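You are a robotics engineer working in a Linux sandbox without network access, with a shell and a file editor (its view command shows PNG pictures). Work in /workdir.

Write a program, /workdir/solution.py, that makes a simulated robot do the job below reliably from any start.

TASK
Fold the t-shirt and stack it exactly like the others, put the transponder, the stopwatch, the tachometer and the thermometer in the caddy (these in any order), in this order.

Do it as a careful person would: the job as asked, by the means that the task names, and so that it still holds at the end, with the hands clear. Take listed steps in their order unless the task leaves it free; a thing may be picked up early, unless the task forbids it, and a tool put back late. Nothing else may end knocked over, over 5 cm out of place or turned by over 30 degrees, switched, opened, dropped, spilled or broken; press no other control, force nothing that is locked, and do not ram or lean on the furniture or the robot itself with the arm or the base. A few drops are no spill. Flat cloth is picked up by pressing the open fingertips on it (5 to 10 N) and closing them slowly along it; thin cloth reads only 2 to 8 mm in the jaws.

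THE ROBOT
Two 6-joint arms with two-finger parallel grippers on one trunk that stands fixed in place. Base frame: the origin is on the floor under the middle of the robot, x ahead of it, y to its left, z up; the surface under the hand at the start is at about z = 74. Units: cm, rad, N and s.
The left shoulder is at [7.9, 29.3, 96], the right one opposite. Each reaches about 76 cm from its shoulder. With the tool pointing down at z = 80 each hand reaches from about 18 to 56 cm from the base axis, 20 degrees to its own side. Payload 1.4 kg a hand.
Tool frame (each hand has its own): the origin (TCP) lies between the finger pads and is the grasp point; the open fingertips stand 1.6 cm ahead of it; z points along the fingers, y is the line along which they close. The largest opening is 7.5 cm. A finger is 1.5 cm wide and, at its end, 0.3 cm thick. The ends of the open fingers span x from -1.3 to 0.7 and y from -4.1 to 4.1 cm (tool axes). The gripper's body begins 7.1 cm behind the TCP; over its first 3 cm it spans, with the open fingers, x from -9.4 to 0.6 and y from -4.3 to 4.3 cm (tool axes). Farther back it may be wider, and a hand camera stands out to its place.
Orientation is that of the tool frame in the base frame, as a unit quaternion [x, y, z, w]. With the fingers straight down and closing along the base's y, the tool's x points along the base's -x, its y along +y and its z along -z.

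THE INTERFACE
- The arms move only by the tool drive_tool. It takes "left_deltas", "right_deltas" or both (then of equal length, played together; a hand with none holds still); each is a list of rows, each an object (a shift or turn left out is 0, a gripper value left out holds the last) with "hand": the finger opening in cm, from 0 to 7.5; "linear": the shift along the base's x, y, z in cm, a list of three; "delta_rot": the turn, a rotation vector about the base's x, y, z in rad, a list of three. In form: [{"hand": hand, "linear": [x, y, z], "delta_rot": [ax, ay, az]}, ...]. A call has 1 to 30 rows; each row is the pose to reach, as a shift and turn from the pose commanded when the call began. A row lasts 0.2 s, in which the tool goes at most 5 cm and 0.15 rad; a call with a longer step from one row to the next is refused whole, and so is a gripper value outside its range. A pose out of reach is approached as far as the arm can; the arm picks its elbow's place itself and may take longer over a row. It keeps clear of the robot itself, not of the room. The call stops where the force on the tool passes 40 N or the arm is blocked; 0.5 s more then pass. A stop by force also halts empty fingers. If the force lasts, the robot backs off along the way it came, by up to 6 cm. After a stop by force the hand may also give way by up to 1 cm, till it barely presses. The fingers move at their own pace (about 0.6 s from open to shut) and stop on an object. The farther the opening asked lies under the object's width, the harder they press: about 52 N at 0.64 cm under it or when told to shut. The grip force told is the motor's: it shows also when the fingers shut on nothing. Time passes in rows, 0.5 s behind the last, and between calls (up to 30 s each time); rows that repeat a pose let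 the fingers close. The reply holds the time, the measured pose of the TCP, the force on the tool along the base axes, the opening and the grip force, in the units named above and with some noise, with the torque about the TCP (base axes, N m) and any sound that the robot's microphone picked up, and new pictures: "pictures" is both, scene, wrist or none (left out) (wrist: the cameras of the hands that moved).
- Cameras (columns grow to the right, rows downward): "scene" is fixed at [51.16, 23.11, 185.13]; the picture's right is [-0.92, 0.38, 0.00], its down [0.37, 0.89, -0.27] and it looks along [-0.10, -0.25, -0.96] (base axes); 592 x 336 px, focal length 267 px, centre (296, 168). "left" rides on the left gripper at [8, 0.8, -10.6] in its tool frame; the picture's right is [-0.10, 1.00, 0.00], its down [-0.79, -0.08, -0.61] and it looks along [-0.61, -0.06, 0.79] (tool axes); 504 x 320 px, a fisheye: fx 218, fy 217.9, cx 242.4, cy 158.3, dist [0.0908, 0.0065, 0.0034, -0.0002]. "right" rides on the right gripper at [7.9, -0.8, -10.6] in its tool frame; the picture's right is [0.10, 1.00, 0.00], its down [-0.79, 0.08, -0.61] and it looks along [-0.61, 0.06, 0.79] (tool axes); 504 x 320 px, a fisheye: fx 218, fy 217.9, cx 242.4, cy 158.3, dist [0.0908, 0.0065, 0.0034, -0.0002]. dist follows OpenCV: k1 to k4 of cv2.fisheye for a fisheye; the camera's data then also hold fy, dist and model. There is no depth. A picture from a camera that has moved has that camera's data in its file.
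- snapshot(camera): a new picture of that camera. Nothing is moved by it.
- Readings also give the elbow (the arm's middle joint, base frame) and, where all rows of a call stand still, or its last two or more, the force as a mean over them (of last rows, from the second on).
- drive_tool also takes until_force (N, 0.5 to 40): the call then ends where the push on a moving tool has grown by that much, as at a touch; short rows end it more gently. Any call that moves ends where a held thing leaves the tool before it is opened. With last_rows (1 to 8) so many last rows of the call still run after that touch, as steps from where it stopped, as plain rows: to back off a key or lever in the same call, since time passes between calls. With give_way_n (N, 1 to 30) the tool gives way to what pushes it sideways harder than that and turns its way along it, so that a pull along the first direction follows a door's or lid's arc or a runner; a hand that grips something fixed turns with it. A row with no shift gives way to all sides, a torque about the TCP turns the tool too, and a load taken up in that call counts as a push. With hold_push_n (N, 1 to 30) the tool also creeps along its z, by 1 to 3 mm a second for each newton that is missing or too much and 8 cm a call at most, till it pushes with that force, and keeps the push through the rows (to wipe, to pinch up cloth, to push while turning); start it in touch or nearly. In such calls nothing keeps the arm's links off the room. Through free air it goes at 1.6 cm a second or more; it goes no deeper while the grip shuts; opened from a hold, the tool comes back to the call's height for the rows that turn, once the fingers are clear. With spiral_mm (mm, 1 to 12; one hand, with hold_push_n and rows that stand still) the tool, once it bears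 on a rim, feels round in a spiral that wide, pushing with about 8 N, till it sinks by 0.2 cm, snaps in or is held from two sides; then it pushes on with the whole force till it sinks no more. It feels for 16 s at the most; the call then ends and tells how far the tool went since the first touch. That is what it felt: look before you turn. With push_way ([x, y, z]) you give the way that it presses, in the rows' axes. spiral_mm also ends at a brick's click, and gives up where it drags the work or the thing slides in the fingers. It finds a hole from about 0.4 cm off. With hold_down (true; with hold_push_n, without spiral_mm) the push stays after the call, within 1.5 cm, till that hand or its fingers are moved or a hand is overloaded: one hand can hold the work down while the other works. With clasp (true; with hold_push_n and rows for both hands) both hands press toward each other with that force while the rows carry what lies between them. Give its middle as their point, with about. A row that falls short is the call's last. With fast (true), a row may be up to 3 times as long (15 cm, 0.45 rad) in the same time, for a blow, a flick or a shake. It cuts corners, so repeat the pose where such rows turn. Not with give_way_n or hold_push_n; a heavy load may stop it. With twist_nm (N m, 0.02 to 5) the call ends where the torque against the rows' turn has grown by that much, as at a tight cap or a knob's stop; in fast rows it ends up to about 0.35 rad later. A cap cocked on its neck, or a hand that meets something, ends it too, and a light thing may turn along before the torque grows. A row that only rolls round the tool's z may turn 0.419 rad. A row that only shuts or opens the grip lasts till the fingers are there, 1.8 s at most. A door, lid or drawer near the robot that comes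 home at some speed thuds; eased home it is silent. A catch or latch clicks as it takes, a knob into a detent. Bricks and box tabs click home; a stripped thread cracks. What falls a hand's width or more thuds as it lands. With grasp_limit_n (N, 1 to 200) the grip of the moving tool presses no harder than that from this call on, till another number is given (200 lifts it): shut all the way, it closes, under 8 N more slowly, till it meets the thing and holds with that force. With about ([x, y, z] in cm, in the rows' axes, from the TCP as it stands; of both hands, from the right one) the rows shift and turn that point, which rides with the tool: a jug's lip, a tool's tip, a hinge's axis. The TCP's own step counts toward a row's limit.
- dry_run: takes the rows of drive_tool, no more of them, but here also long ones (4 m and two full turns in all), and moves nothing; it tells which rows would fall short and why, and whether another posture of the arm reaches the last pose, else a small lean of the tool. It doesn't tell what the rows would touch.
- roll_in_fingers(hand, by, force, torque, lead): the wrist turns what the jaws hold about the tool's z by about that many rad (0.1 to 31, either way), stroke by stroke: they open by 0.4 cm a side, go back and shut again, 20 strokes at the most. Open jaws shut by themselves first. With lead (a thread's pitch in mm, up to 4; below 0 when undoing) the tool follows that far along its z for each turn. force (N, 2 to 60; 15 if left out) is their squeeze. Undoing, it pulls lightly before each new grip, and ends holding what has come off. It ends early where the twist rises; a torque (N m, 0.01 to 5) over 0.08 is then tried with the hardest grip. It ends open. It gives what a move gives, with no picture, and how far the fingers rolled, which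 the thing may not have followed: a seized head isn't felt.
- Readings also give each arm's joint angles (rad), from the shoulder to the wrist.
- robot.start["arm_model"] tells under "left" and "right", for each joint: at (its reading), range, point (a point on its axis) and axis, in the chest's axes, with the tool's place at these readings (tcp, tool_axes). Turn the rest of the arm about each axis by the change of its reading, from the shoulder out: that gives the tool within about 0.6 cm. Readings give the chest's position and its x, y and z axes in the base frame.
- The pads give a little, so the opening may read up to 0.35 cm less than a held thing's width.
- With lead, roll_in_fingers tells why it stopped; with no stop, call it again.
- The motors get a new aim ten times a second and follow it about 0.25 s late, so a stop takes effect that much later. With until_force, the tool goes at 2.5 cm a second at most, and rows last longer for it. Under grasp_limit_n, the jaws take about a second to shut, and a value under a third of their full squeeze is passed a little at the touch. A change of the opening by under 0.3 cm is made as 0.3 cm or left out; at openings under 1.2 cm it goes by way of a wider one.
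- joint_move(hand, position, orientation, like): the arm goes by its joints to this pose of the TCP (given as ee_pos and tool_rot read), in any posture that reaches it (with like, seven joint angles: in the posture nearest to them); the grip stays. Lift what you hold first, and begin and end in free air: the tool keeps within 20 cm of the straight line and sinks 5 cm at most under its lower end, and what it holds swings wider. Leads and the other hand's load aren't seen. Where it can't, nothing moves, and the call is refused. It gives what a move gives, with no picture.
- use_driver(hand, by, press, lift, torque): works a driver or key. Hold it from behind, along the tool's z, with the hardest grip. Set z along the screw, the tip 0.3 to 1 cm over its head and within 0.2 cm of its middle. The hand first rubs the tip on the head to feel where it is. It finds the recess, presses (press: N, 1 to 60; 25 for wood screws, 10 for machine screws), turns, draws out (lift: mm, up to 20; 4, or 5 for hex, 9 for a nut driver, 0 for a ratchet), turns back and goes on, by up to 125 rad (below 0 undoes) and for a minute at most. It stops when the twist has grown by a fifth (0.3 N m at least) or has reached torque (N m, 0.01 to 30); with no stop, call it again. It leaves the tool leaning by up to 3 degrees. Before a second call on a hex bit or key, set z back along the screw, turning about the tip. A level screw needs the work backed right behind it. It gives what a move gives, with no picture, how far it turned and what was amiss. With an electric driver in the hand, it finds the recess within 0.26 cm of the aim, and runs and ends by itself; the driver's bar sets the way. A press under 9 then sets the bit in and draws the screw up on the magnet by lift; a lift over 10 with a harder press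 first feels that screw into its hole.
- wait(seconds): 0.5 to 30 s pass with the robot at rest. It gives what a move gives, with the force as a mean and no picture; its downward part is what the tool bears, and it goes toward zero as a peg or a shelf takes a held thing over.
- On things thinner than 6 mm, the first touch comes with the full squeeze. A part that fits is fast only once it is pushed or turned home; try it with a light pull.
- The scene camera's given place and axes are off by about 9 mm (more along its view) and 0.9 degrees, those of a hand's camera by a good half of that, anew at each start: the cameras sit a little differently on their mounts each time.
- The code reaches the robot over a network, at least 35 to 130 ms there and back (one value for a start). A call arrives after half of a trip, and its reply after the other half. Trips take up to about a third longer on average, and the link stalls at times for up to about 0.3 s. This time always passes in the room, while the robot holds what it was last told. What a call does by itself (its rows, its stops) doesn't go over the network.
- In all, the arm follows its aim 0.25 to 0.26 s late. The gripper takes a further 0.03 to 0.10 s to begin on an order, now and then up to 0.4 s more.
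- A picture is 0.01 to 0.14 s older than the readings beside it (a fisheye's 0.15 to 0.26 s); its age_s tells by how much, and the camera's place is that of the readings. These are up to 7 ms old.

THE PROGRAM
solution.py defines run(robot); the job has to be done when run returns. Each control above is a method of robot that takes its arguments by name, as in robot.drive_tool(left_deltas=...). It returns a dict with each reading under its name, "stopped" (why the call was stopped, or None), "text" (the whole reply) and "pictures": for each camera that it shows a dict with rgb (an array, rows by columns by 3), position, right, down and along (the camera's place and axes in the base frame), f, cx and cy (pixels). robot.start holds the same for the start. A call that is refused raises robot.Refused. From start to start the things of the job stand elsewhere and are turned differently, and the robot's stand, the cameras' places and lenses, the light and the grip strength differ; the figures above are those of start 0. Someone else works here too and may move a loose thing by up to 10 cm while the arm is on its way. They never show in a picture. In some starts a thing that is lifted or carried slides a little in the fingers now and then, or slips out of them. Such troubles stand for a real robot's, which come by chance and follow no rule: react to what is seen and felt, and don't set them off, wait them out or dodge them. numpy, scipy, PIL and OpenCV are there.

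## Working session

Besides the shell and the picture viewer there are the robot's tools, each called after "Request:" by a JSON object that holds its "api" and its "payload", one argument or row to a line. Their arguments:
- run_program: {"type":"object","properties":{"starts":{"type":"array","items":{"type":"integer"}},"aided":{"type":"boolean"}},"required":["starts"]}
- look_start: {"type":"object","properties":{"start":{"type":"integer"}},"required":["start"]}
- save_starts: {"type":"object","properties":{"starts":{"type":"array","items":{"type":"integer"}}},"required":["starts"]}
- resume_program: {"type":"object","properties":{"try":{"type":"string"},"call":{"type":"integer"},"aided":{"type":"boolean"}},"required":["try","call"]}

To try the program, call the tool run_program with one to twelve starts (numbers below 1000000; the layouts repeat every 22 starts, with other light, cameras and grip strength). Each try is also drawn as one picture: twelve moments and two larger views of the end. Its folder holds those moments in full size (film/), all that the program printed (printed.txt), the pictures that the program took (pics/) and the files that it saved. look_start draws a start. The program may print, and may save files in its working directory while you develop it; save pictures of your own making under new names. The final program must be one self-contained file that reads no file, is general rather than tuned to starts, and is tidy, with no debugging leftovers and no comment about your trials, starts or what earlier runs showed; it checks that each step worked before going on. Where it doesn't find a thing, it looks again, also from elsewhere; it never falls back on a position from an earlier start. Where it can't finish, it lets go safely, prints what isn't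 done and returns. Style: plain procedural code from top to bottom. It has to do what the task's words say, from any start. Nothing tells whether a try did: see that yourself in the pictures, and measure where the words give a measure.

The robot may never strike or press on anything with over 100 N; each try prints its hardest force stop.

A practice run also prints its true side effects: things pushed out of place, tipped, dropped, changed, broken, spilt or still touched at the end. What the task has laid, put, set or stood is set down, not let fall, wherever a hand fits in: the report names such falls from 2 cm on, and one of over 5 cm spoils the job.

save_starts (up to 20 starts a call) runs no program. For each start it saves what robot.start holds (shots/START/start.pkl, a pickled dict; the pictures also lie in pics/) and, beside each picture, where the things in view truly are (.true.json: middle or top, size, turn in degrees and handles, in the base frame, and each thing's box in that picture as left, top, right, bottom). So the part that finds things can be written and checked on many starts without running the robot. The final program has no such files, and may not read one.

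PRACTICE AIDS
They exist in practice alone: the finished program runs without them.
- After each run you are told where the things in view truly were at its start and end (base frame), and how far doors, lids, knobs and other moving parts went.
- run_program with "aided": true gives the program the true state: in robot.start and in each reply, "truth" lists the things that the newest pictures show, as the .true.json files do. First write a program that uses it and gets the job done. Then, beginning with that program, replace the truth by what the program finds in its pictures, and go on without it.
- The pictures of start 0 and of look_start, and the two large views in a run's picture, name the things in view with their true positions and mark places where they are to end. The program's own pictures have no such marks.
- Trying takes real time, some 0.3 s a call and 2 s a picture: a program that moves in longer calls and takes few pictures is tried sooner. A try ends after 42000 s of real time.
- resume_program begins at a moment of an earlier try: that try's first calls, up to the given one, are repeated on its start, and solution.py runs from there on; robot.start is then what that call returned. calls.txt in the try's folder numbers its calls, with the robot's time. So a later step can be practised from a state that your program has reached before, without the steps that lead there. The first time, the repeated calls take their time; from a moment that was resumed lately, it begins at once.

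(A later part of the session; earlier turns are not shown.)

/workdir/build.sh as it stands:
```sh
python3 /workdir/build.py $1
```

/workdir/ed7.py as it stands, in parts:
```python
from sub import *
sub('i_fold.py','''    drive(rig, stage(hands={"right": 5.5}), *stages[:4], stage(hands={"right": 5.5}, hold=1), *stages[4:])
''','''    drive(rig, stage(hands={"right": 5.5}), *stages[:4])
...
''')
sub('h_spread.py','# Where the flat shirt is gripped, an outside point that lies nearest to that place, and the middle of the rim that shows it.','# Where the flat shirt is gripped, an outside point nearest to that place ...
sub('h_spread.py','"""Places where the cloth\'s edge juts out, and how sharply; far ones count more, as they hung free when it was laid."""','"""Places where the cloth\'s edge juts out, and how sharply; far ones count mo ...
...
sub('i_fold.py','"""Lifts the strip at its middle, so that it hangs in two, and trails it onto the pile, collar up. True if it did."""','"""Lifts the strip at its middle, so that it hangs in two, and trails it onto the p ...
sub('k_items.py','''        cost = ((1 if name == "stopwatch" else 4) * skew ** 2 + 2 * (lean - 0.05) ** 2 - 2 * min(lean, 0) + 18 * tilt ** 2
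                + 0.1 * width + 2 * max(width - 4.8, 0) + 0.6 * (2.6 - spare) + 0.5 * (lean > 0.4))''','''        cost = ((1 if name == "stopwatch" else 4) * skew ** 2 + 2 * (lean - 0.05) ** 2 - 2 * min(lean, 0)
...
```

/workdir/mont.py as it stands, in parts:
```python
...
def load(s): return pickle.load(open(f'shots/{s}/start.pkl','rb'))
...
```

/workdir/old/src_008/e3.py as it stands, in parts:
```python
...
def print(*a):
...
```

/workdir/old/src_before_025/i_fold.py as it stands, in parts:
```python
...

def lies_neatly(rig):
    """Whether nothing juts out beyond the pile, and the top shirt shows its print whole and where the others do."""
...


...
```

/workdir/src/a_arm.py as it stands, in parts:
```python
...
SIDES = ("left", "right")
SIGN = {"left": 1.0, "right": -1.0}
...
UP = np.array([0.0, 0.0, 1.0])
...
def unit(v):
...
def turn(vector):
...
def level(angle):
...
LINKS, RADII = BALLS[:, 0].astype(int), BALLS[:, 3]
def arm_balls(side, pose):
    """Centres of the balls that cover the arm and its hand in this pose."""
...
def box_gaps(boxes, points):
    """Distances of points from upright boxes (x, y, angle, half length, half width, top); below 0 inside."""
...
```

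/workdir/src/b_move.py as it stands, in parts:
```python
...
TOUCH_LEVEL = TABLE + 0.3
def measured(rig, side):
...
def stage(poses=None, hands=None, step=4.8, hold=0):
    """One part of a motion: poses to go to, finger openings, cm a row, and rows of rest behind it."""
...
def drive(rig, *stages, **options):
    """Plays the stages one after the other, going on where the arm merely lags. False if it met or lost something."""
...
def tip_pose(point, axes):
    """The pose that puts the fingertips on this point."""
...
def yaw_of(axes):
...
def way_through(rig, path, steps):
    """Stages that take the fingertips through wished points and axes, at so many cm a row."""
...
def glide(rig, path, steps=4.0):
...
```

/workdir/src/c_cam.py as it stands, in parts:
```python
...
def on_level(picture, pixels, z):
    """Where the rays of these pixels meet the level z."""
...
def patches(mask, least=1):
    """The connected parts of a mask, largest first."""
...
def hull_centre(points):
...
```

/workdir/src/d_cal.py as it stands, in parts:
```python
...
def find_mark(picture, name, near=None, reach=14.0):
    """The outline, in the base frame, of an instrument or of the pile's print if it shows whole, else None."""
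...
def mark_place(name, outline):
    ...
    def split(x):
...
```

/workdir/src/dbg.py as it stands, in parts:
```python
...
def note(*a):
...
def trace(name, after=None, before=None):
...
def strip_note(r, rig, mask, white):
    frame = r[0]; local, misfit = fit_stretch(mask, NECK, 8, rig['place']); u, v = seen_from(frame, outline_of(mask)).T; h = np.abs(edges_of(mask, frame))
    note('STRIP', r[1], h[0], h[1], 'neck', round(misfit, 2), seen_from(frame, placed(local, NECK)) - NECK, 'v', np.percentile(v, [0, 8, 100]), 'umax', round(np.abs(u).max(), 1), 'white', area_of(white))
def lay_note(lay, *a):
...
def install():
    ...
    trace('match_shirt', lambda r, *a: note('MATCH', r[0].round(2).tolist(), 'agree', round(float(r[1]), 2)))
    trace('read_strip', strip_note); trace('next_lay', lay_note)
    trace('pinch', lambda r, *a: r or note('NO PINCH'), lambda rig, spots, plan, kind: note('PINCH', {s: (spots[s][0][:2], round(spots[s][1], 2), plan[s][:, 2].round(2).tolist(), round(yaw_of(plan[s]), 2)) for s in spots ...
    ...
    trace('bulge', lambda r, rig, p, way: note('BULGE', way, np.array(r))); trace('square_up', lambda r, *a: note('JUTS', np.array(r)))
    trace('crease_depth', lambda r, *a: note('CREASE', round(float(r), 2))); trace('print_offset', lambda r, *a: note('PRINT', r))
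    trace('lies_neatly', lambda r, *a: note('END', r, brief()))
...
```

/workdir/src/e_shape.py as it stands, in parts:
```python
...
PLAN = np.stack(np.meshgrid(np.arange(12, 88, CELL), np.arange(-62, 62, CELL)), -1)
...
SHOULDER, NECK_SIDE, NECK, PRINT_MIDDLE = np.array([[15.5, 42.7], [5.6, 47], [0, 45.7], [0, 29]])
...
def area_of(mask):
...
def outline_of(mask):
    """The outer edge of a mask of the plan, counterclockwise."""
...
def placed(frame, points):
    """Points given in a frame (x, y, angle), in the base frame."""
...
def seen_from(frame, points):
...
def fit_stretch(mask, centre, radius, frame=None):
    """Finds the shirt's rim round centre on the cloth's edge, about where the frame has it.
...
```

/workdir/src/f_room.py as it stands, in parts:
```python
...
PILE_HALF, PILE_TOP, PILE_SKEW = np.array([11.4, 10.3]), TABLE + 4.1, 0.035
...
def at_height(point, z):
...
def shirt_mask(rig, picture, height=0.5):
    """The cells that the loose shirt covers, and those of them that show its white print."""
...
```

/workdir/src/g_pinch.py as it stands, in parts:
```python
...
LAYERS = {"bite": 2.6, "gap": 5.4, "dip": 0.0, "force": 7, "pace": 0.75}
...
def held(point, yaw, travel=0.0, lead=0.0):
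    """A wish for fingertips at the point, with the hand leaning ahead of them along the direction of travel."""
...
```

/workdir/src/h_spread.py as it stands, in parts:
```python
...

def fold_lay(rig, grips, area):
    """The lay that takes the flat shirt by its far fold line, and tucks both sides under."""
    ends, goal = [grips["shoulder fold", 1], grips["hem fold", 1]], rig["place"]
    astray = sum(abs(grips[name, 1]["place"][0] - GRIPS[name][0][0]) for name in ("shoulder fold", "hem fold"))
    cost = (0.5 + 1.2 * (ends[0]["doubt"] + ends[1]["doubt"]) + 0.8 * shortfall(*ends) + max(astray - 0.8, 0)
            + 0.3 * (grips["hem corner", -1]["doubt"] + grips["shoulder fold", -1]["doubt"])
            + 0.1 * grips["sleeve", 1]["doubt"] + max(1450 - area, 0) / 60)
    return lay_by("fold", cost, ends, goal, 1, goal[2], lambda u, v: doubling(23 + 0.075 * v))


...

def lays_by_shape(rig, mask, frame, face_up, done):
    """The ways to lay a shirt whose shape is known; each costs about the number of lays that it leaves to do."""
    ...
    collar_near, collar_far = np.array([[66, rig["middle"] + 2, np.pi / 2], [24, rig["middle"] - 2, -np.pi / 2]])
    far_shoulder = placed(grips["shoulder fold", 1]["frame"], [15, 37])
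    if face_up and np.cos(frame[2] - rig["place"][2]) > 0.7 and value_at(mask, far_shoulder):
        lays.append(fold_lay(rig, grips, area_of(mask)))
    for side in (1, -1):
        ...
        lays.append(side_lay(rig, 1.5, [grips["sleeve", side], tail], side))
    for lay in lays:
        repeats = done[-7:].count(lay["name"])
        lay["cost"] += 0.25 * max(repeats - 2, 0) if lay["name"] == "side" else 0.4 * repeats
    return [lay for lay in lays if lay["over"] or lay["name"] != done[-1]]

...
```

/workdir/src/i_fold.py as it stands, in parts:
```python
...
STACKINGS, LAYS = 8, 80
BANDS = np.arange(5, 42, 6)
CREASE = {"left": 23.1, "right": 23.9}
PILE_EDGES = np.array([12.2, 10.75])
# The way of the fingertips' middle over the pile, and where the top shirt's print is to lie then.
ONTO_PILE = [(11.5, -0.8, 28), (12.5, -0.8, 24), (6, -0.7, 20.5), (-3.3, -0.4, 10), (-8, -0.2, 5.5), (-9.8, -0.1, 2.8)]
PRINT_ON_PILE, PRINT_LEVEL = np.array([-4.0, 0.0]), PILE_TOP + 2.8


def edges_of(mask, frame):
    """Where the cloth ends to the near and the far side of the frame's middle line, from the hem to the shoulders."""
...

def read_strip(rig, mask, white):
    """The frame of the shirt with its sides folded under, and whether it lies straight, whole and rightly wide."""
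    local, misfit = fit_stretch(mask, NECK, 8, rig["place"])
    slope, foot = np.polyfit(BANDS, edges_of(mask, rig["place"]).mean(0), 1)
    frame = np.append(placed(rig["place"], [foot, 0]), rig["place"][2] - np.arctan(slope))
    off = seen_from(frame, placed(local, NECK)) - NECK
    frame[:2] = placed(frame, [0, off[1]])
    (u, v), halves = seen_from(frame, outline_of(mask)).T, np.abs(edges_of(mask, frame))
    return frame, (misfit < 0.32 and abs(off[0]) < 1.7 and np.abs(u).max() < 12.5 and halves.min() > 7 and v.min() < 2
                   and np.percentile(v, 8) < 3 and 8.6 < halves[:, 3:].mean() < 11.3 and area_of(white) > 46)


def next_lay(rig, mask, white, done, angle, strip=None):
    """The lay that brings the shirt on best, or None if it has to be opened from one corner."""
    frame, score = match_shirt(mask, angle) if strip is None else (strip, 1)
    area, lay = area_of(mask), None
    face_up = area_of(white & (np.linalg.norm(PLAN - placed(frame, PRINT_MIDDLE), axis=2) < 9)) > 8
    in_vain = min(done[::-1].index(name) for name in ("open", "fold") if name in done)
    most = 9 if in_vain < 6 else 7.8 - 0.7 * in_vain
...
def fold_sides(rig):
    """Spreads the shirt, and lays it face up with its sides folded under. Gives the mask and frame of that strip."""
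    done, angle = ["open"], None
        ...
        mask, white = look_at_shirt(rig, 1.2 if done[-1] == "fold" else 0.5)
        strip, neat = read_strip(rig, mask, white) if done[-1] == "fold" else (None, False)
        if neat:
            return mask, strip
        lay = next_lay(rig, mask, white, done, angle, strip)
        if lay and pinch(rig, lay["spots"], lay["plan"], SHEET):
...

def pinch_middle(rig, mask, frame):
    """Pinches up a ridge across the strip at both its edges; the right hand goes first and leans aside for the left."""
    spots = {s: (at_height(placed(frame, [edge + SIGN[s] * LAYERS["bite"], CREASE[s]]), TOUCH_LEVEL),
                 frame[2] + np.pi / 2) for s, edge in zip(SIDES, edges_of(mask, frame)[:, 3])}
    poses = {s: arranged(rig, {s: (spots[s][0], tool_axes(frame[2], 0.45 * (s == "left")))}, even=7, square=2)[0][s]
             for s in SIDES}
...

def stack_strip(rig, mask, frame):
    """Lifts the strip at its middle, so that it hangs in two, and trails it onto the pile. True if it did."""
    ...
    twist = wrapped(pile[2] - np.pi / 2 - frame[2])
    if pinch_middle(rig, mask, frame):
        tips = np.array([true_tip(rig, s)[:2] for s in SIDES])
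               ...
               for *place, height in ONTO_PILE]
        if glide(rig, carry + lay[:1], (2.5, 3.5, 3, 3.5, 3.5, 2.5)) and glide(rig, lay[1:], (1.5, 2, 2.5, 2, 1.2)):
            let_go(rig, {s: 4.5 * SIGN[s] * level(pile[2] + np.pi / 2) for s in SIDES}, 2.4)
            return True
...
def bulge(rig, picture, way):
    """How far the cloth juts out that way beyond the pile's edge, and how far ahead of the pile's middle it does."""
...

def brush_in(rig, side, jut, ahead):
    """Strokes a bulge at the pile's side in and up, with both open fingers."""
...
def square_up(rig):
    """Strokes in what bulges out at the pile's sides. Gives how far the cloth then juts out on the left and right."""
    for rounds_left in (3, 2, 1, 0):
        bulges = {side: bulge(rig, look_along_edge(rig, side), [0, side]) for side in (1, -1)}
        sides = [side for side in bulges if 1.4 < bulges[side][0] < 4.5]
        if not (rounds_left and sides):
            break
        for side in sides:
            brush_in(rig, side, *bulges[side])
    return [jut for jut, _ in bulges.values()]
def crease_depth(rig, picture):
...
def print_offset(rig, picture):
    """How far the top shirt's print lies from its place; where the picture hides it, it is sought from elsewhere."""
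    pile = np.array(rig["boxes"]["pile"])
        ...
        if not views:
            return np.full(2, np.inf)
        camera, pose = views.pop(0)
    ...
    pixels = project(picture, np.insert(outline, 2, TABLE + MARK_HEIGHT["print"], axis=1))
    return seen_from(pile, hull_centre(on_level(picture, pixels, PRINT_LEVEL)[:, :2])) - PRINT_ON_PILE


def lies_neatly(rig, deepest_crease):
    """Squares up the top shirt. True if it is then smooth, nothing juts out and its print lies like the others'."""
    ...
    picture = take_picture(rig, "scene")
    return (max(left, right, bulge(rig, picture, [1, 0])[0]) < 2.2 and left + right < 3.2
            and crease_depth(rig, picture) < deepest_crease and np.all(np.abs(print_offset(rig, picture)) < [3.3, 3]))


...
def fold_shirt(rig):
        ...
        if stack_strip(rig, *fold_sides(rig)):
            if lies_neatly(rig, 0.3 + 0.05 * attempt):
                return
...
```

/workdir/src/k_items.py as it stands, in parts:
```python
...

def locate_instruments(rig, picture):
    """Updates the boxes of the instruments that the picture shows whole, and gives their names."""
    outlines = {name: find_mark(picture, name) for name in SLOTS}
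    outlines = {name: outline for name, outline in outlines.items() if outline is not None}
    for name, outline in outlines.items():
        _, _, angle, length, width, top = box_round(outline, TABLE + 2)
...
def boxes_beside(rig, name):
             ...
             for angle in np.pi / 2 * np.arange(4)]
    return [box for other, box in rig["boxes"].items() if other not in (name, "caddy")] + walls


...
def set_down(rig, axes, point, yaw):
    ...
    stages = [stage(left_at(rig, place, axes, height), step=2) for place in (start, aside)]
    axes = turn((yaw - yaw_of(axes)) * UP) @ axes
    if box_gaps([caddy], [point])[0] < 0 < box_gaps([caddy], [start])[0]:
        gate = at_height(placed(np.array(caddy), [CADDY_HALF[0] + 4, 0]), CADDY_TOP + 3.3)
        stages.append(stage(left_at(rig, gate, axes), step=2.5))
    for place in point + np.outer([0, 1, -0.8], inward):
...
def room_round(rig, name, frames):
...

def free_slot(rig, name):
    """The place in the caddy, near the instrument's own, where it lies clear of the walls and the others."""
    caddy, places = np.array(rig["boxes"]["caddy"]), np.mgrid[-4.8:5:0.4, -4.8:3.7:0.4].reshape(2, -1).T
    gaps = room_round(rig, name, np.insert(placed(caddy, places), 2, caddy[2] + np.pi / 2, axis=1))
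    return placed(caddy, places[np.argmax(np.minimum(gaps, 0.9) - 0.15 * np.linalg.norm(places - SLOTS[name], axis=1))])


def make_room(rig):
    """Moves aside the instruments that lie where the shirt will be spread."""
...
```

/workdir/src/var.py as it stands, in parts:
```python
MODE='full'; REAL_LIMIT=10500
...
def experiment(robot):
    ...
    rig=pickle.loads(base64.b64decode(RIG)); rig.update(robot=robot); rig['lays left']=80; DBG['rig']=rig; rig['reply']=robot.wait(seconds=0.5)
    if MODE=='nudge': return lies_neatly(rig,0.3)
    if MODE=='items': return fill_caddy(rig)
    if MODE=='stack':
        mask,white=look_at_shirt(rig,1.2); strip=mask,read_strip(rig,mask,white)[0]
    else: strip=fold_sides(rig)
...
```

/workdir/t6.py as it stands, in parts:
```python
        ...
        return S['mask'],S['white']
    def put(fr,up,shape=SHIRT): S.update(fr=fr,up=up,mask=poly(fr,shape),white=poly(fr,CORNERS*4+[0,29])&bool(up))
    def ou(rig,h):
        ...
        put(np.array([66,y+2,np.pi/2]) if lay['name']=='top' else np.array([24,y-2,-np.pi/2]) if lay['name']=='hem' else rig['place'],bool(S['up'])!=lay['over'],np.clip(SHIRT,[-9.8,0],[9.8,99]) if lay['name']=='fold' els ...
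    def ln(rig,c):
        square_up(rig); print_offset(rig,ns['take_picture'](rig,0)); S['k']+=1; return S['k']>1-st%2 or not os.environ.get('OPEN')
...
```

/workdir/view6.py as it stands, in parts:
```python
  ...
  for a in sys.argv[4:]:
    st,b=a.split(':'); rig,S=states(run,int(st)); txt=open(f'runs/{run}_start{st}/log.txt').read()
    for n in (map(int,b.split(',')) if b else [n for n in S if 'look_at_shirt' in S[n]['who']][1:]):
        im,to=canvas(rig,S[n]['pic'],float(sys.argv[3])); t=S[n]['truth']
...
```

```bash
cd /workdir; cat > ed8.py <<'E'
from sub import *
# ---- instruments
sub('k_items.py','''def locate_instruments(rig, picture):
    """Updates the boxes of the instruments that the picture shows whole, and gives their names."""
    outlines = {name: find_mark(picture, name) for name in SLOTS}
    outlines = {name: outline for name, outline in outlines.items() if outline is not None}
''','''def behind_arm(rig, picture, point):
    """True if the left arm hides something round this point from the scene camera."""
    balls, way = arm_balls("left", measured(rig, "left")) - picture["position"], unit(point - picture["position"])
    return "side" not in picture and (np.linalg.norm(np.cross(balls, way), axis=1) - RADII).min() < 2.5


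def locate_instruments(rig, picture):
    """Updates the boxes of the instruments that the picture shows whole, and gives their names."""
    outlines = {name: outline for name in SLOTS if (outline := find_mark(picture, name)) is not None
                and not behind_arm(rig, picture, mark_place(name, outline))}
''')
sub('k_items.py','''    return [box for other, box in rig["boxes"].items() if other not in (name, "caddy")] + walls
''','''    return walls + [(*box[:2], caddy[2], *box[3:]) if other == "stopwatch" else box
                    for other, box in rig["boxes"].items() if other not in (name, "caddy")]
''')
sub('k_items.py','''    axes = turn((yaw - yaw_of(axes)) * UP) @ axes
''','''    axes = turn((yaw - yaw_of(axes)) * UP) @ axes
    wall_gap = (box_gaps([rig["boxes"]["bound"]], arm_balls("left", tip_pose(point, axes))) - RADII).min()
    axes = turn(np.clip((2.3 - wall_gap) / 22, 0, 0.12) * level(0)) @ axes
''')
fn('k_items.py','free_slot','''
def free_slot(rig, name):
    """The place in the caddy, near the instrument's own, where it lies clear of the walls and the others."""
    caddy, room = np.array(rig["boxes"]["caddy"]), 5.9 - HALF_SIZE[name][1]
    places = np.mgrid[-room:room:25j, -4.8:3.7:0.4].reshape(2, -1).T
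    gaps = room_round(rig, name, np.insert(placed(caddy, places), 2, caddy[2] + np.pi / 2, axis=1))
    return placed(caddy, places[np.argmax(np.minimum(gaps, 0.9) - 0.15 * np.linalg.norm(places - SLOTS[name], axis=1))])
''')
# ---- spreading
sub('h_spread.py','''def fold_lay(rig, grips, area):
    """The lay that takes the flat shirt by its far fold line, and tucks both sides under."""
    ends, goal = [grips["shoulder fold", 1], grips["hem fold", 1]], rig["place"]
''','''def fold_lay(rig, mask, frame, grips, print_middle):
    """The lay that takes the flat shirt by its far fold line, and tucks both sides under."""
    ends, goal, outline = [grips["shoulder fold", 1], grips["hem fold", 1]], rig["place"], outline_of(mask)
    far_side = outline[np.all(seen_from(frame, outline) * [1, -1] > [10, -35], axis=1)]
    front_shifted = 16 - np.linalg.norm(far_side - print_middle, axis=1).min(initial=16)
''')
sub('h_spread.py','''max(1450 - area, 0) / 60)''','''max(1450 - area_of(mask), 0) / 60 + 1.5 * front_shifted)''')
sub('h_spread.py','''def lays_by_shape(rig, mask, frame, face_up, done):''','''def lays_by_shape(rig, mask, white, frame, done):''')
sub('h_spread.py','''    far_shoulder = placed(grips["shoulder fold", 1]["frame"], [15, 37])
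''','''    printed = white & (np.linalg.norm(PLAN - placed(frame, PRINT_MIDDLE), axis=2) < 10)
    face_up, far_shoulder = area_of(printed) > 8, placed(grips["shoulder fold", 1]["frame"], [15, 37])
''')
sub('h_spread.py','''fold_lay(rig, grips, area_of(mask))''','''fold_lay(rig, mask, frame, grips, hull_centre(PLAN[printed]))''')
sub('h_spread.py','''    for lay in lays:
        repeats = done[-7:].count(lay["name"])
        lay["cost"] += 0.25 * max(repeats - 2, 0) if lay["name"] == "side" else 0.4 * repeats
''','''    # Each lay by a side shifts the shirt's front against its back; hanging it by the shoulders undoes that.
    shifts = (done[-1] == "side") * (1 + (done[-2:][0] in ("side", "fold")))
    for lay in lays:
        repeats = done[-7:].count(lay["name"])
        lay["cost"] += 0.25 * max(repeats - 2, 0) + 1.2 * shifts if lay["name"] == "side" else 0.4 * repeats
''')
# ---- folding
sub('i_fold.py','''CREASE = {"left": 23.1, "right": 23.9}
''','''CREASE = 23.5
''')
sub('i_fold.py','''PRINT_ON_PILE, PRINT_LEVEL = np.array([-4.0, 0.0]), PILE_TOP + 2.8
''','''PRINT_ON_PILE, PRINT_LEVEL, PRINT_SKEW = np.array([0.0, -2.8, 0.0]), PILE_TOP + 2.8, 0.058


def leniency(rig):
    """The factor on all tolerances, which grows as the lays are used up."""
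    return 1 + (LAYS - rig["lays left"]) / 60


def print_frame(points):
    """The middle of the shirt's print and its slant, from its points in a frame that is about upright."""
    m = cv2.moments(cv2.convexHull(np.asarray(points, np.float32)))
    return np.append(hull_centre(points), np.arctan2(2 * m["mu11"], m["mu20"] - m["mu02"]) / 2 - PRINT_SKEW)
''')
fn('i_fold.py','read_strip','''
def read_strip(rig, mask, white):
    """The frame of the shirt with its sides folded under, its print's slant, and whether it is fit to be stacked."""
    local, misfit = fit_stretch(mask, NECK, 8, rig["place"])
    slope, foot = np.polyfit(BANDS, edges_of(mask, rig["place"]).mean(0), 1)
    frame = np.append(placed(rig["place"], [foot, 0]), rig["place"][2] - np.arctan(slope))
    off = seen_from(frame, placed(local, NECK)) - NECK
    frame[:2] = placed(frame, [0, off[1]])
    if area_of(white) < 46:
        return frame, 0.0, False
    (u, v), halves = seen_from(frame, outline_of(mask)).T, np.abs(edges_of(mask, frame))
    astray, _, slant = print_frame(seen_from(frame, PLAN[patches(white)[0]]))
    return frame, slant, (misfit < 0.32 and abs(off[0]) < 1.7 and np.abs(u).max() < 12.5 and halves.min() > 7
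                          and v.min() < 2 and np.percentile(v, 8) < 3 and 8.6 < halves[:, 3:].mean() < 11.3
                          and max(abs(astray) / 1.25, abs(slant - 0.06) / 0.115) < leniency(rig))
''')
sub('i_fold.py','''    face_up = area_of(white & (np.linalg.norm(PLAN - placed(frame, PRINT_MIDDLE), axis=2) < 9)) > 8
''','')
sub('i_fold.py','lays_by_shape(rig, mask, frame, face_up, done)','lays_by_shape(rig, mask, white, frame, done)')
sub('i_fold.py','''Gives the mask and frame of that strip."""''','''Gives that strip's mask, frame, slant."""''')
sub('i_fold.py','''        strip, neat = read_strip(rig, mask, white) if done[-1] == "fold" else (None, False)
        if neat:
            return mask, strip
''','''        strip, slant, neat = read_strip(rig, mask, white) if done[-1] == "fold" else (None, 0.0, False)
        if neat:
            return mask, strip, slant
''')
sub('i_fold.py','def pinch_middle(rig, mask, frame):','def pinch_middle(rig, mask, frame, slant):')
sub('i_fold.py','''    spots = {s: (at_height(placed(frame, [edge + SIGN[s] * LAYERS["bite"], CREASE[s]]), TOUCH_LEVEL),
                 frame[2] + np.pi / 2) for s, edge in zip(SIDES, edges_of(mask, frame)[:, 3])}
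''','''    spots = {s: (at_height(placed(frame, [u, CREASE + slant * u]), TOUCH_LEVEL), frame[2] + np.pi / 2)
             for s, u in zip(SIDES, edges_of(mask, frame)[:, 3] + [LAYERS["bite"], -LAYERS["bite"]])}
''')
sub('i_fold.py','def stack_strip(rig, mask, frame):','def stack_strip(rig, mask, frame, slant):')
sub('i_fold.py','if pinch_middle(rig, mask, frame):','if pinch_middle(rig, mask, frame, slant):')
sub('i_fold.py','''        if glide(rig, carry + lay[:1], (2.5, 3.5, 3, 3.5, 3.5, 2.5)) and glide(rig, lay[1:], (1.5, 2, 2.5, 2, 1.2)):
''','''        if (drive(rig, *way_through(rig, carry + lay[:1], (2.5, 3.5, 3, 3.5, 3.5, 2.5)), stage(hold=8))
                and glide(rig, lay[1:], (1.5, 2, 2.5, 2, 1.2))):
''')
fn('i_fold.py','brush_in','''
def brush_in(rig, side, jut, ahead, depth):
    """Strokes a bulge at the pile's side up and so far in over its edge, with both open fingers."""
    pile = np.array(rig["boxes"]["pile"])
    way = [(jut + 2.2, 9), (jut + 2.2, -1), (1.6, -0.3), (-0.6, 1), (-depth, 1.3), (2, 1.3), (3.5, 9)]
    points = [at_height(placed(pile, [np.clip(ahead, -5, 6), side * (PILE_EDGES[1] + out)]), PILE_TOP + up)
              for out, up in way]
    stages = way_through(rig, [{"right": held(point, pile[2] + side * np.pi / 2)} for point in points],
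                         (4.8, 2.5, 1.2, 1, 1, 1.5, 4))
    drive(rig, stage(hands={"right": 5.5 if depth < 1 else 3.5}), *stages[:5])
    drive(rig, *stages[5:])
''')
sub('i_fold.py','''    for rounds_left in (3, 2, 1, 0):
''','''    for depth in (0.8, 1.7, 2.6, None):
''')
sub('i_fold.py','if 1.4 < bulges','if 1.3 < bulges')
sub('i_fold.py','if not (rounds_left and sides):','if not (depth and sides):')
sub('i_fold.py','brush_in(rig, side, *bulges[side])','brush_in(rig, side, *bulges[side], depth)')
sub('i_fold.py','''    """How far the top shirt's print lies from its place; where the picture hides it, it is sought from elsewhere."""''','''    """How far the top shirt's print is shifted and turned; where the picture hides it, it is sought from elsewhere."""''')
sub('i_fold.py','return np.full(2, np.inf)','return np.full(3, np.inf)')
sub('i_fold.py','''    return seen_from(pile, hull_centre(on_level(picture, pixels, PRINT_LEVEL)[:, :2])) - PRINT_ON_PILE
''','''    return print_frame(seen_from(pile[:3] - np.pi / 2 * UP, on_level(picture, pixels, PRINT_LEVEL))) - PRINT_ON_PILE
''')
sub('i_fold.py','def lies_neatly(rig, deepest_crease):','def lies_neatly(rig):')
sub('i_fold.py','''    return (max(left, right, bulge(rig, picture, [1, 0])[0]) < 2.2 and left + right < 3.2
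            and crease_depth(rig, picture) < deepest_crease and np.all(np.abs(print_offset(rig, picture)) < [3.3, 3]))
''','''    flaws = [left / 1.6, right / 1.6, (left + right) / 2.7, bulge(rig, picture, [1, 0])[0] / 2,
             crease_depth(rig, picture) / 0.27, *np.abs(print_offset(rig, picture)) / [2.0, 2.1, 0.115]]
    return max(flaws) < leniency(rig)
''')
sub('i_fold.py','if lies_neatly(rig, 0.3 + 0.05 * attempt):','if lies_neatly(rig):')
sub('dbg.py',"note('STRIP', r[1], h[0]","note('STRIP', r[2], 'print', print_frame(seen_from(frame, PLAN[patches(white)[0]])) * [1, 1, 57.3] if white.any() else None, h[0]")
sub('dbg.py',"note('PRINT', r)","note('PRINT', r * [1, 1, 57.3])")
sub('dbg.py',"trace('next_lay', lay_note)","trace('next_lay', lay_note); trace('lays_by_shape', lambda r, *a: note('LAYS', *[f\"{l['name']}{'*' * int(l['over'])}:{l['cost']:.1f}\" for l in r]))")
E
python ed8.py; sed -i 's/lies_neatly(rig,0.3)/lies_neatly(rig)/; s/strip=mask,read_strip(rig,mask,white)\[0\]/strip=mask,*read_strip(rig,mask,white)[:2]/' src/var.py; sed -i 's/def ln(rig,c)/def ln(rig)/' t6.py; grep -n "def drive" -A12 src/b_move.py | head -20; cat build.py
```

```text
110:def drive(rig, *stages, **options):
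111-    """Plays the stages one after the other, going on where the arm merely lags. False if it met or lost something."""
112-    now = {s: rig["aim"][s] for s in SIDES if any(s in part[0] or s in part[1] for part in stages)}
113-    steps, caution = [], 0
114-    for poses, hands, step, hold in stages:
115-        for goals in leg(now, poses, step) if poses else []:
116-            now = {**now, **goals}
117-            steps.append((now, hands))
118-        steps += [(now, hands)] * (hold + (not poses))
119-    rows, hitches = safe_rows(rig, steps, caution), 0
120-    while rows:
121-        deltas = as_deltas(rig, rows[:30])
122-        try:
import glob,re,sys,ast
parts=[open(f).read().strip('\n') for f in sorted(glob.glob('/workdir/src/[a-k]_*.py'))+['/workdir/src/z_run.py']]
text=re.sub(r'\n{4,}','\n\n\n','\n\n\n'.join(parts))+'\n'
if sys.argv[1:]!=['final']: text+=open('/workdir/src/var.py').read()+open('/workdir/src/dbg.py').read()
ast.parse(text); open('/workdir/solution.py','w').write(text)
```

```bash
cd /workdir; export OMP_NUM_THREADS=1; sh build.sh; cat > a4.py <<'E'
from view6 import *
import glob
for d in sorted(glob.glob('runs/026_start*')):
    st=int(d.split('start')[1]); rig,S=states('026',st); txt=open(d+'/log.txt').read(); line=[]; done=['open']; angle=None; L=load(d,False); out=[]
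    looks=[n for n,s in S.items() if 'look_at_shirt' in s['who']]
    for n,n2 in zip(looks,looks[1:]+[None]):
        rig=dict(L[n]['rig']); part=txt[txt.index(f'#{n} '):txt.index(f'#{n2} ') if n2 else None]
        m=re.findall(r'^RELAY (\w+) .*? (True|False) cost ([-\d.]+)',part,re.M); old=(m[0][0]+'*'*(m[0][1]=='True')) if m else 'STACK' if 'STACKED' in part else 'open'
        mask,white=shirt_mask(rig,S[n]['pic'],1.2 if done[-1]=='fold' else .5)
        strip,slant,neat=read_strip(rig,mask,white) if done[-1]=='fold' else (None,0,False)
        if neat: new='STACK'
        elif len(done)==1: new='open'
        else:
            lay=next_lay(rig,mask,white,done,angle,strip); new=lay['name']+'*'*int(lay['over'])+f"({lay['cost']:.1f})" if lay else 'open'
        out.append(old if new.split('(')[0]==old else f'[{old}->{new}]')
        name=old.strip('*'); done=['open'] if old=='STACK' else done+[name]
        angle={'top':np.pi/2,'hem':-np.pi/2,'side':rig['place'][2],'fold':rig['place'][2]}.get(name)
    print(st,*out,flush=True)
E
(python a4.py > v/a4.txt 2>&1 &) ; python t6.py 0 1 2 3 2>&1 | tail -20; sleep 100; cat v/a4.txt
```

```text
-- 0 middle 3.1 pile [ 30.4 -32.9   0.1]
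   sim 162.0 cpu 3.9 -1.7 side(15) fold(13)
-- 1 middle -2.8 pile [ 28.9 -39.5   0. ]
   GIVEN UP the shirt could not be spread and folded
   sim 266.6 cpu 13.9 1.8 hem*(14) side(15) side*(12) fold(12) side*(13) side*(12) fold(12) side*(13) hem(17) top*(13) side(15)
-- 2 middle 0.7 pile [ 29.7 -37.7  -0. ]
   GIVEN UP the shirt could not be spread and folded
   sim 262.6 cpu 14.8 -1.7 top*(13) side(15) fold(13) side*(12) side*(13) fold(13) side*(12) top(16) hem*(14) side(15) fold(13)
-- 3 middle 5.6 pile [ 30.1 -32.8   0. ]
   GIVEN UP the shirt could not be spread and folded
   sim 266.4 cpu 14.8 -1.7 top*(13) side(15) fold(13) side*(13) side*(12) fold(13) side*(13) hem(19) top*(13) side(15) fold(13)
69 open guess open side* side* [fold->hem(4.6)] side* guess side top side fold [STACK->side*(5.2)] [guess->open] hem side side* [fold->top(3.4)] [STACK->side*(4.6)]
70 open side* side* [fold->hem(4.6)] [STACK->side*(4.8)]
71 open top* guess open side* fold STACK
72 open guess side* side* [side*->top(4.5)] [fold->hem(4.1)] STACK
73 open guess side* fold STACK
74 open top* hem* side fold STACK
75 open top* side side* fold STACK
76 open guess side* fold [STACK->side*(4.6)]
77 open top* side fold STACK
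78 open top* hem* side [side*->top(4.6)] side* [fold->top(3.9)] [STACK->side*(4.8)]
87 open guess open guess top hem* side fold STACK
89 open guess open top* side top side fold STACK
```

```bash
cd /workdir; export OMP_NUM_THREADS=1; sed -i 's/CORNERS\*4+\[0,29\]/placed([0,31,0.1],CORNERS*[6,2.5])/' t6.py; (python t8.py > v/t8.txt 2>&1 &); python t6.py 0 1 2 3 4 5 6 7 2>&1 | tail -30; sleep 100; cat v/t8.txt | cut -c1-200 | tail -40
```

```text
-- 0 middle 3.1 pile [ 30.4 -32.9   0.1]
   sim 162.0 cpu 4.2 -1.7 side(15) fold(13)
-- 1 middle -2.8 pile [ 28.9 -39.5   0. ]
   sim 207.8 cpu 6.4 1.8 hem*(14) side(15) side*(12) fold(12)
-- 2 middle 0.7 pile [ 29.7 -37.7  -0. ]
   sim 184.2 cpu 5.8 -1.7 top*(13) side(15) fold(13)
-- 3 middle 5.6 pile [ 30.1 -32.8   0. ]
   sim 185.0 cpu 5.6 -1.7 top*(13) side(15) fold(13)
-- 4 middle -4.4 pile [ 30.1 -42.8   0. ]
   sim 161.8 cpu 4.5 -1.6 side(14) fold(13)
-- 5 middle 6.0 pile [ 37.8 -32.    0.1]
   sim 166.0 cpu 4.3 -1.4 side(15) fold(12)
-- 6 middle 0.9 pile [ 32.  -37.2  -0.1]
   sim 210.6 cpu 6.5 1.5 hem*(14) side(15) side*(13) fold(13)
-- 7 middle 5.9 pile [ 30.  -32.2   0. ]
   sim 160.8 cpu 3.3 -1.4 side(15) fold(13)
0  the l28s10t0-> [60. 34.]  tra l0s90t0-> [46. 34.] |  tac l0s-10t0  tra l0s0t0  the l21s0t0  sto l0s0t0 sim 118.0 6
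1  the l21s0t0-> [60. 28.]  tra l0s0t0-> [52. 28.] |  tra l0s0t0  the l21s0t0  sto l0s-0t0  tac l0s0t0 sim 121.2 6
2  the l21s10t0-> [59. 32.]  tra l0s0t0-> [43. 32.] |  tra l0s0t0  the l21s0t0  sto l0s0t0  tac l0s0t0 sim 120.4 6
3  the l0s-10t0-> [58. 37.]  tra l0s0t0-> [44. 37.] |  tra l0s0t0  the l14s0t0  sto l21s0t0  tac l0s0t0 sim 125.6 6
4  tra l34s0t0-> [56. 32.]  the l0s0t0-> [50. 27.] |  tra l14s0t0  the l0s0t0  sto l14s0t0  tac l0s0t0 sim 120.6 6
5  the l14s0t0-> [50. 40.]  tra l0s0t0-> [47. 47.] |  tra l0s0t0  the l0s0t0  sto l21s-0t0  tac l50s23t-0.3-> [48. 47.]  tac l0s0t0 sim 141.4 8
6  the l0s0t0-> [44. 37.]  tra l0s-0t0-> [50. 43.] |  tra l0s0t0  the l0s0t0  sto l7s0t0  tac l21s0t0 sim 119.2 5
7  the l7s-0t0-> [60. 37.]  tra l0s0t0-> [42. 43.] |  tra l0s0t0  the l21s0t0  sto l7s0t0  tac l0s0t0 sim 120.0 5
8  the l23s-14t0.17-> [56. 30.]  tra l0s0t0-> [55. 37.] |  tra l7s0t0  the l14s0t0  sto l21s31t0  tac l0s0t0 sim 122.2 5
9  the l21s0t0-> [54. 42.] |  tra l0s0t0  the l14s0t0  sto l0s-10t0  tac l10s21t-0.17 sim 112.0 5
10  the l0s0t0-> [52. 45.]  tra l0s0t0-> [52. 52.] |  tra l14s0t0  the l7s0t0  sto l0s0t0  tac l42s17t-0.17-> [53. 46.]  tac l14s0t0 sim 140.4 7
11  tra l0s0t0-> [51. 28.]  the l21s0t0-> [55. 35.] |  tra l0s0t0  the l7s0t0  sto l41s0t0-> [55. 28.]  tac l14s10t0-> [43. 37.]  sto l7s0t0  tac l0s0t0 sim 157.0 8
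12  the l7s0t0-> [54. 34.]  tra l0s-0t0-> [53. 40.]  tac l36s-26t0.17-> [62. 40.] |  tra l7s0t0  the l7s0t0  sto l0s0t0  tac l21s0t0 sim 138.4 7
13  the l0s0t0-> [50. 28.]  tra l0s0t0-> [42. 33.] |  tra l0s0t0  the l0s0t0  sto l7s0t0  tac l28s0t0-> [55. 28.]  tac l7s0t0 sim 136.8 7
14  tra l14s0t0-> [45. 27.]  the l10s10t0.17-> [59. 27.] |  tra l0s0t0  the l21s0t0  sto l10s-21t-0.17  tac l0s0t0 sim 124.2 6
15  the l0s0t0-> [51. 32.]  tra l0s0t0-> [42. 32.] |  tra l0s0t0  the l0s0t0  sto l14s-10t0  tac l14s0t0 sim 118.8 6
16  the l0s0t0-> [52. 40.]  tra l0s0t0-> [43. 38.]  sto l23s-3t0.17-> [52. 48.] |  tra l0s0t0  the l7s0t0  sto l7s0t0  tac l0s10t0 sim 141.2 7
17  the l14s0t0-> [47. 35.]  tra l0s0t0-> [47. 29.] |  tra l0s0t0  the l0s0t0  sto l0s0t0  tac l7s0t0 sim 121.0 6
18  the l23s-3t0.17-> [53. 41.]  tra l0s0t0-> [44. 39.] |  tra l0s0t0  the l7s0t0  sto l21s-10t0  tac l28s0t0-> [55. 39.]  tac l14s0t0 sim 141.0 6
19  the l14s0t0-> [56. 37.]  tra l0s0t0-> [48. 37.] |  tra l0s0t0  the l14s0t0  sto l0s0t0  tac l21s0t0 sim 121.4 6
20  the l0s0t0-> [54. 27.]  tra l0s0t0-> [42. 27.] |  tra l0s0t0  the l7s0t0  sto l41s41t0-> [55. 38.]  tac l0s0t0  sto l14s0t0 sim 138.6 7
21  the l34s0t0-> [59. 28.]  tra l0s0t0-> [44. 28.] |  tra l0s0t0  the l21s0t0  sto l34s21t0-> [42. 30.]  tac l0s0t0  sto l0s0t0 sim 140.8 7
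```

```bash
cd /workdir; sh build.sh; mkdir -p old/027; cp src/*.py old/027/
```

```text
(no output)
```

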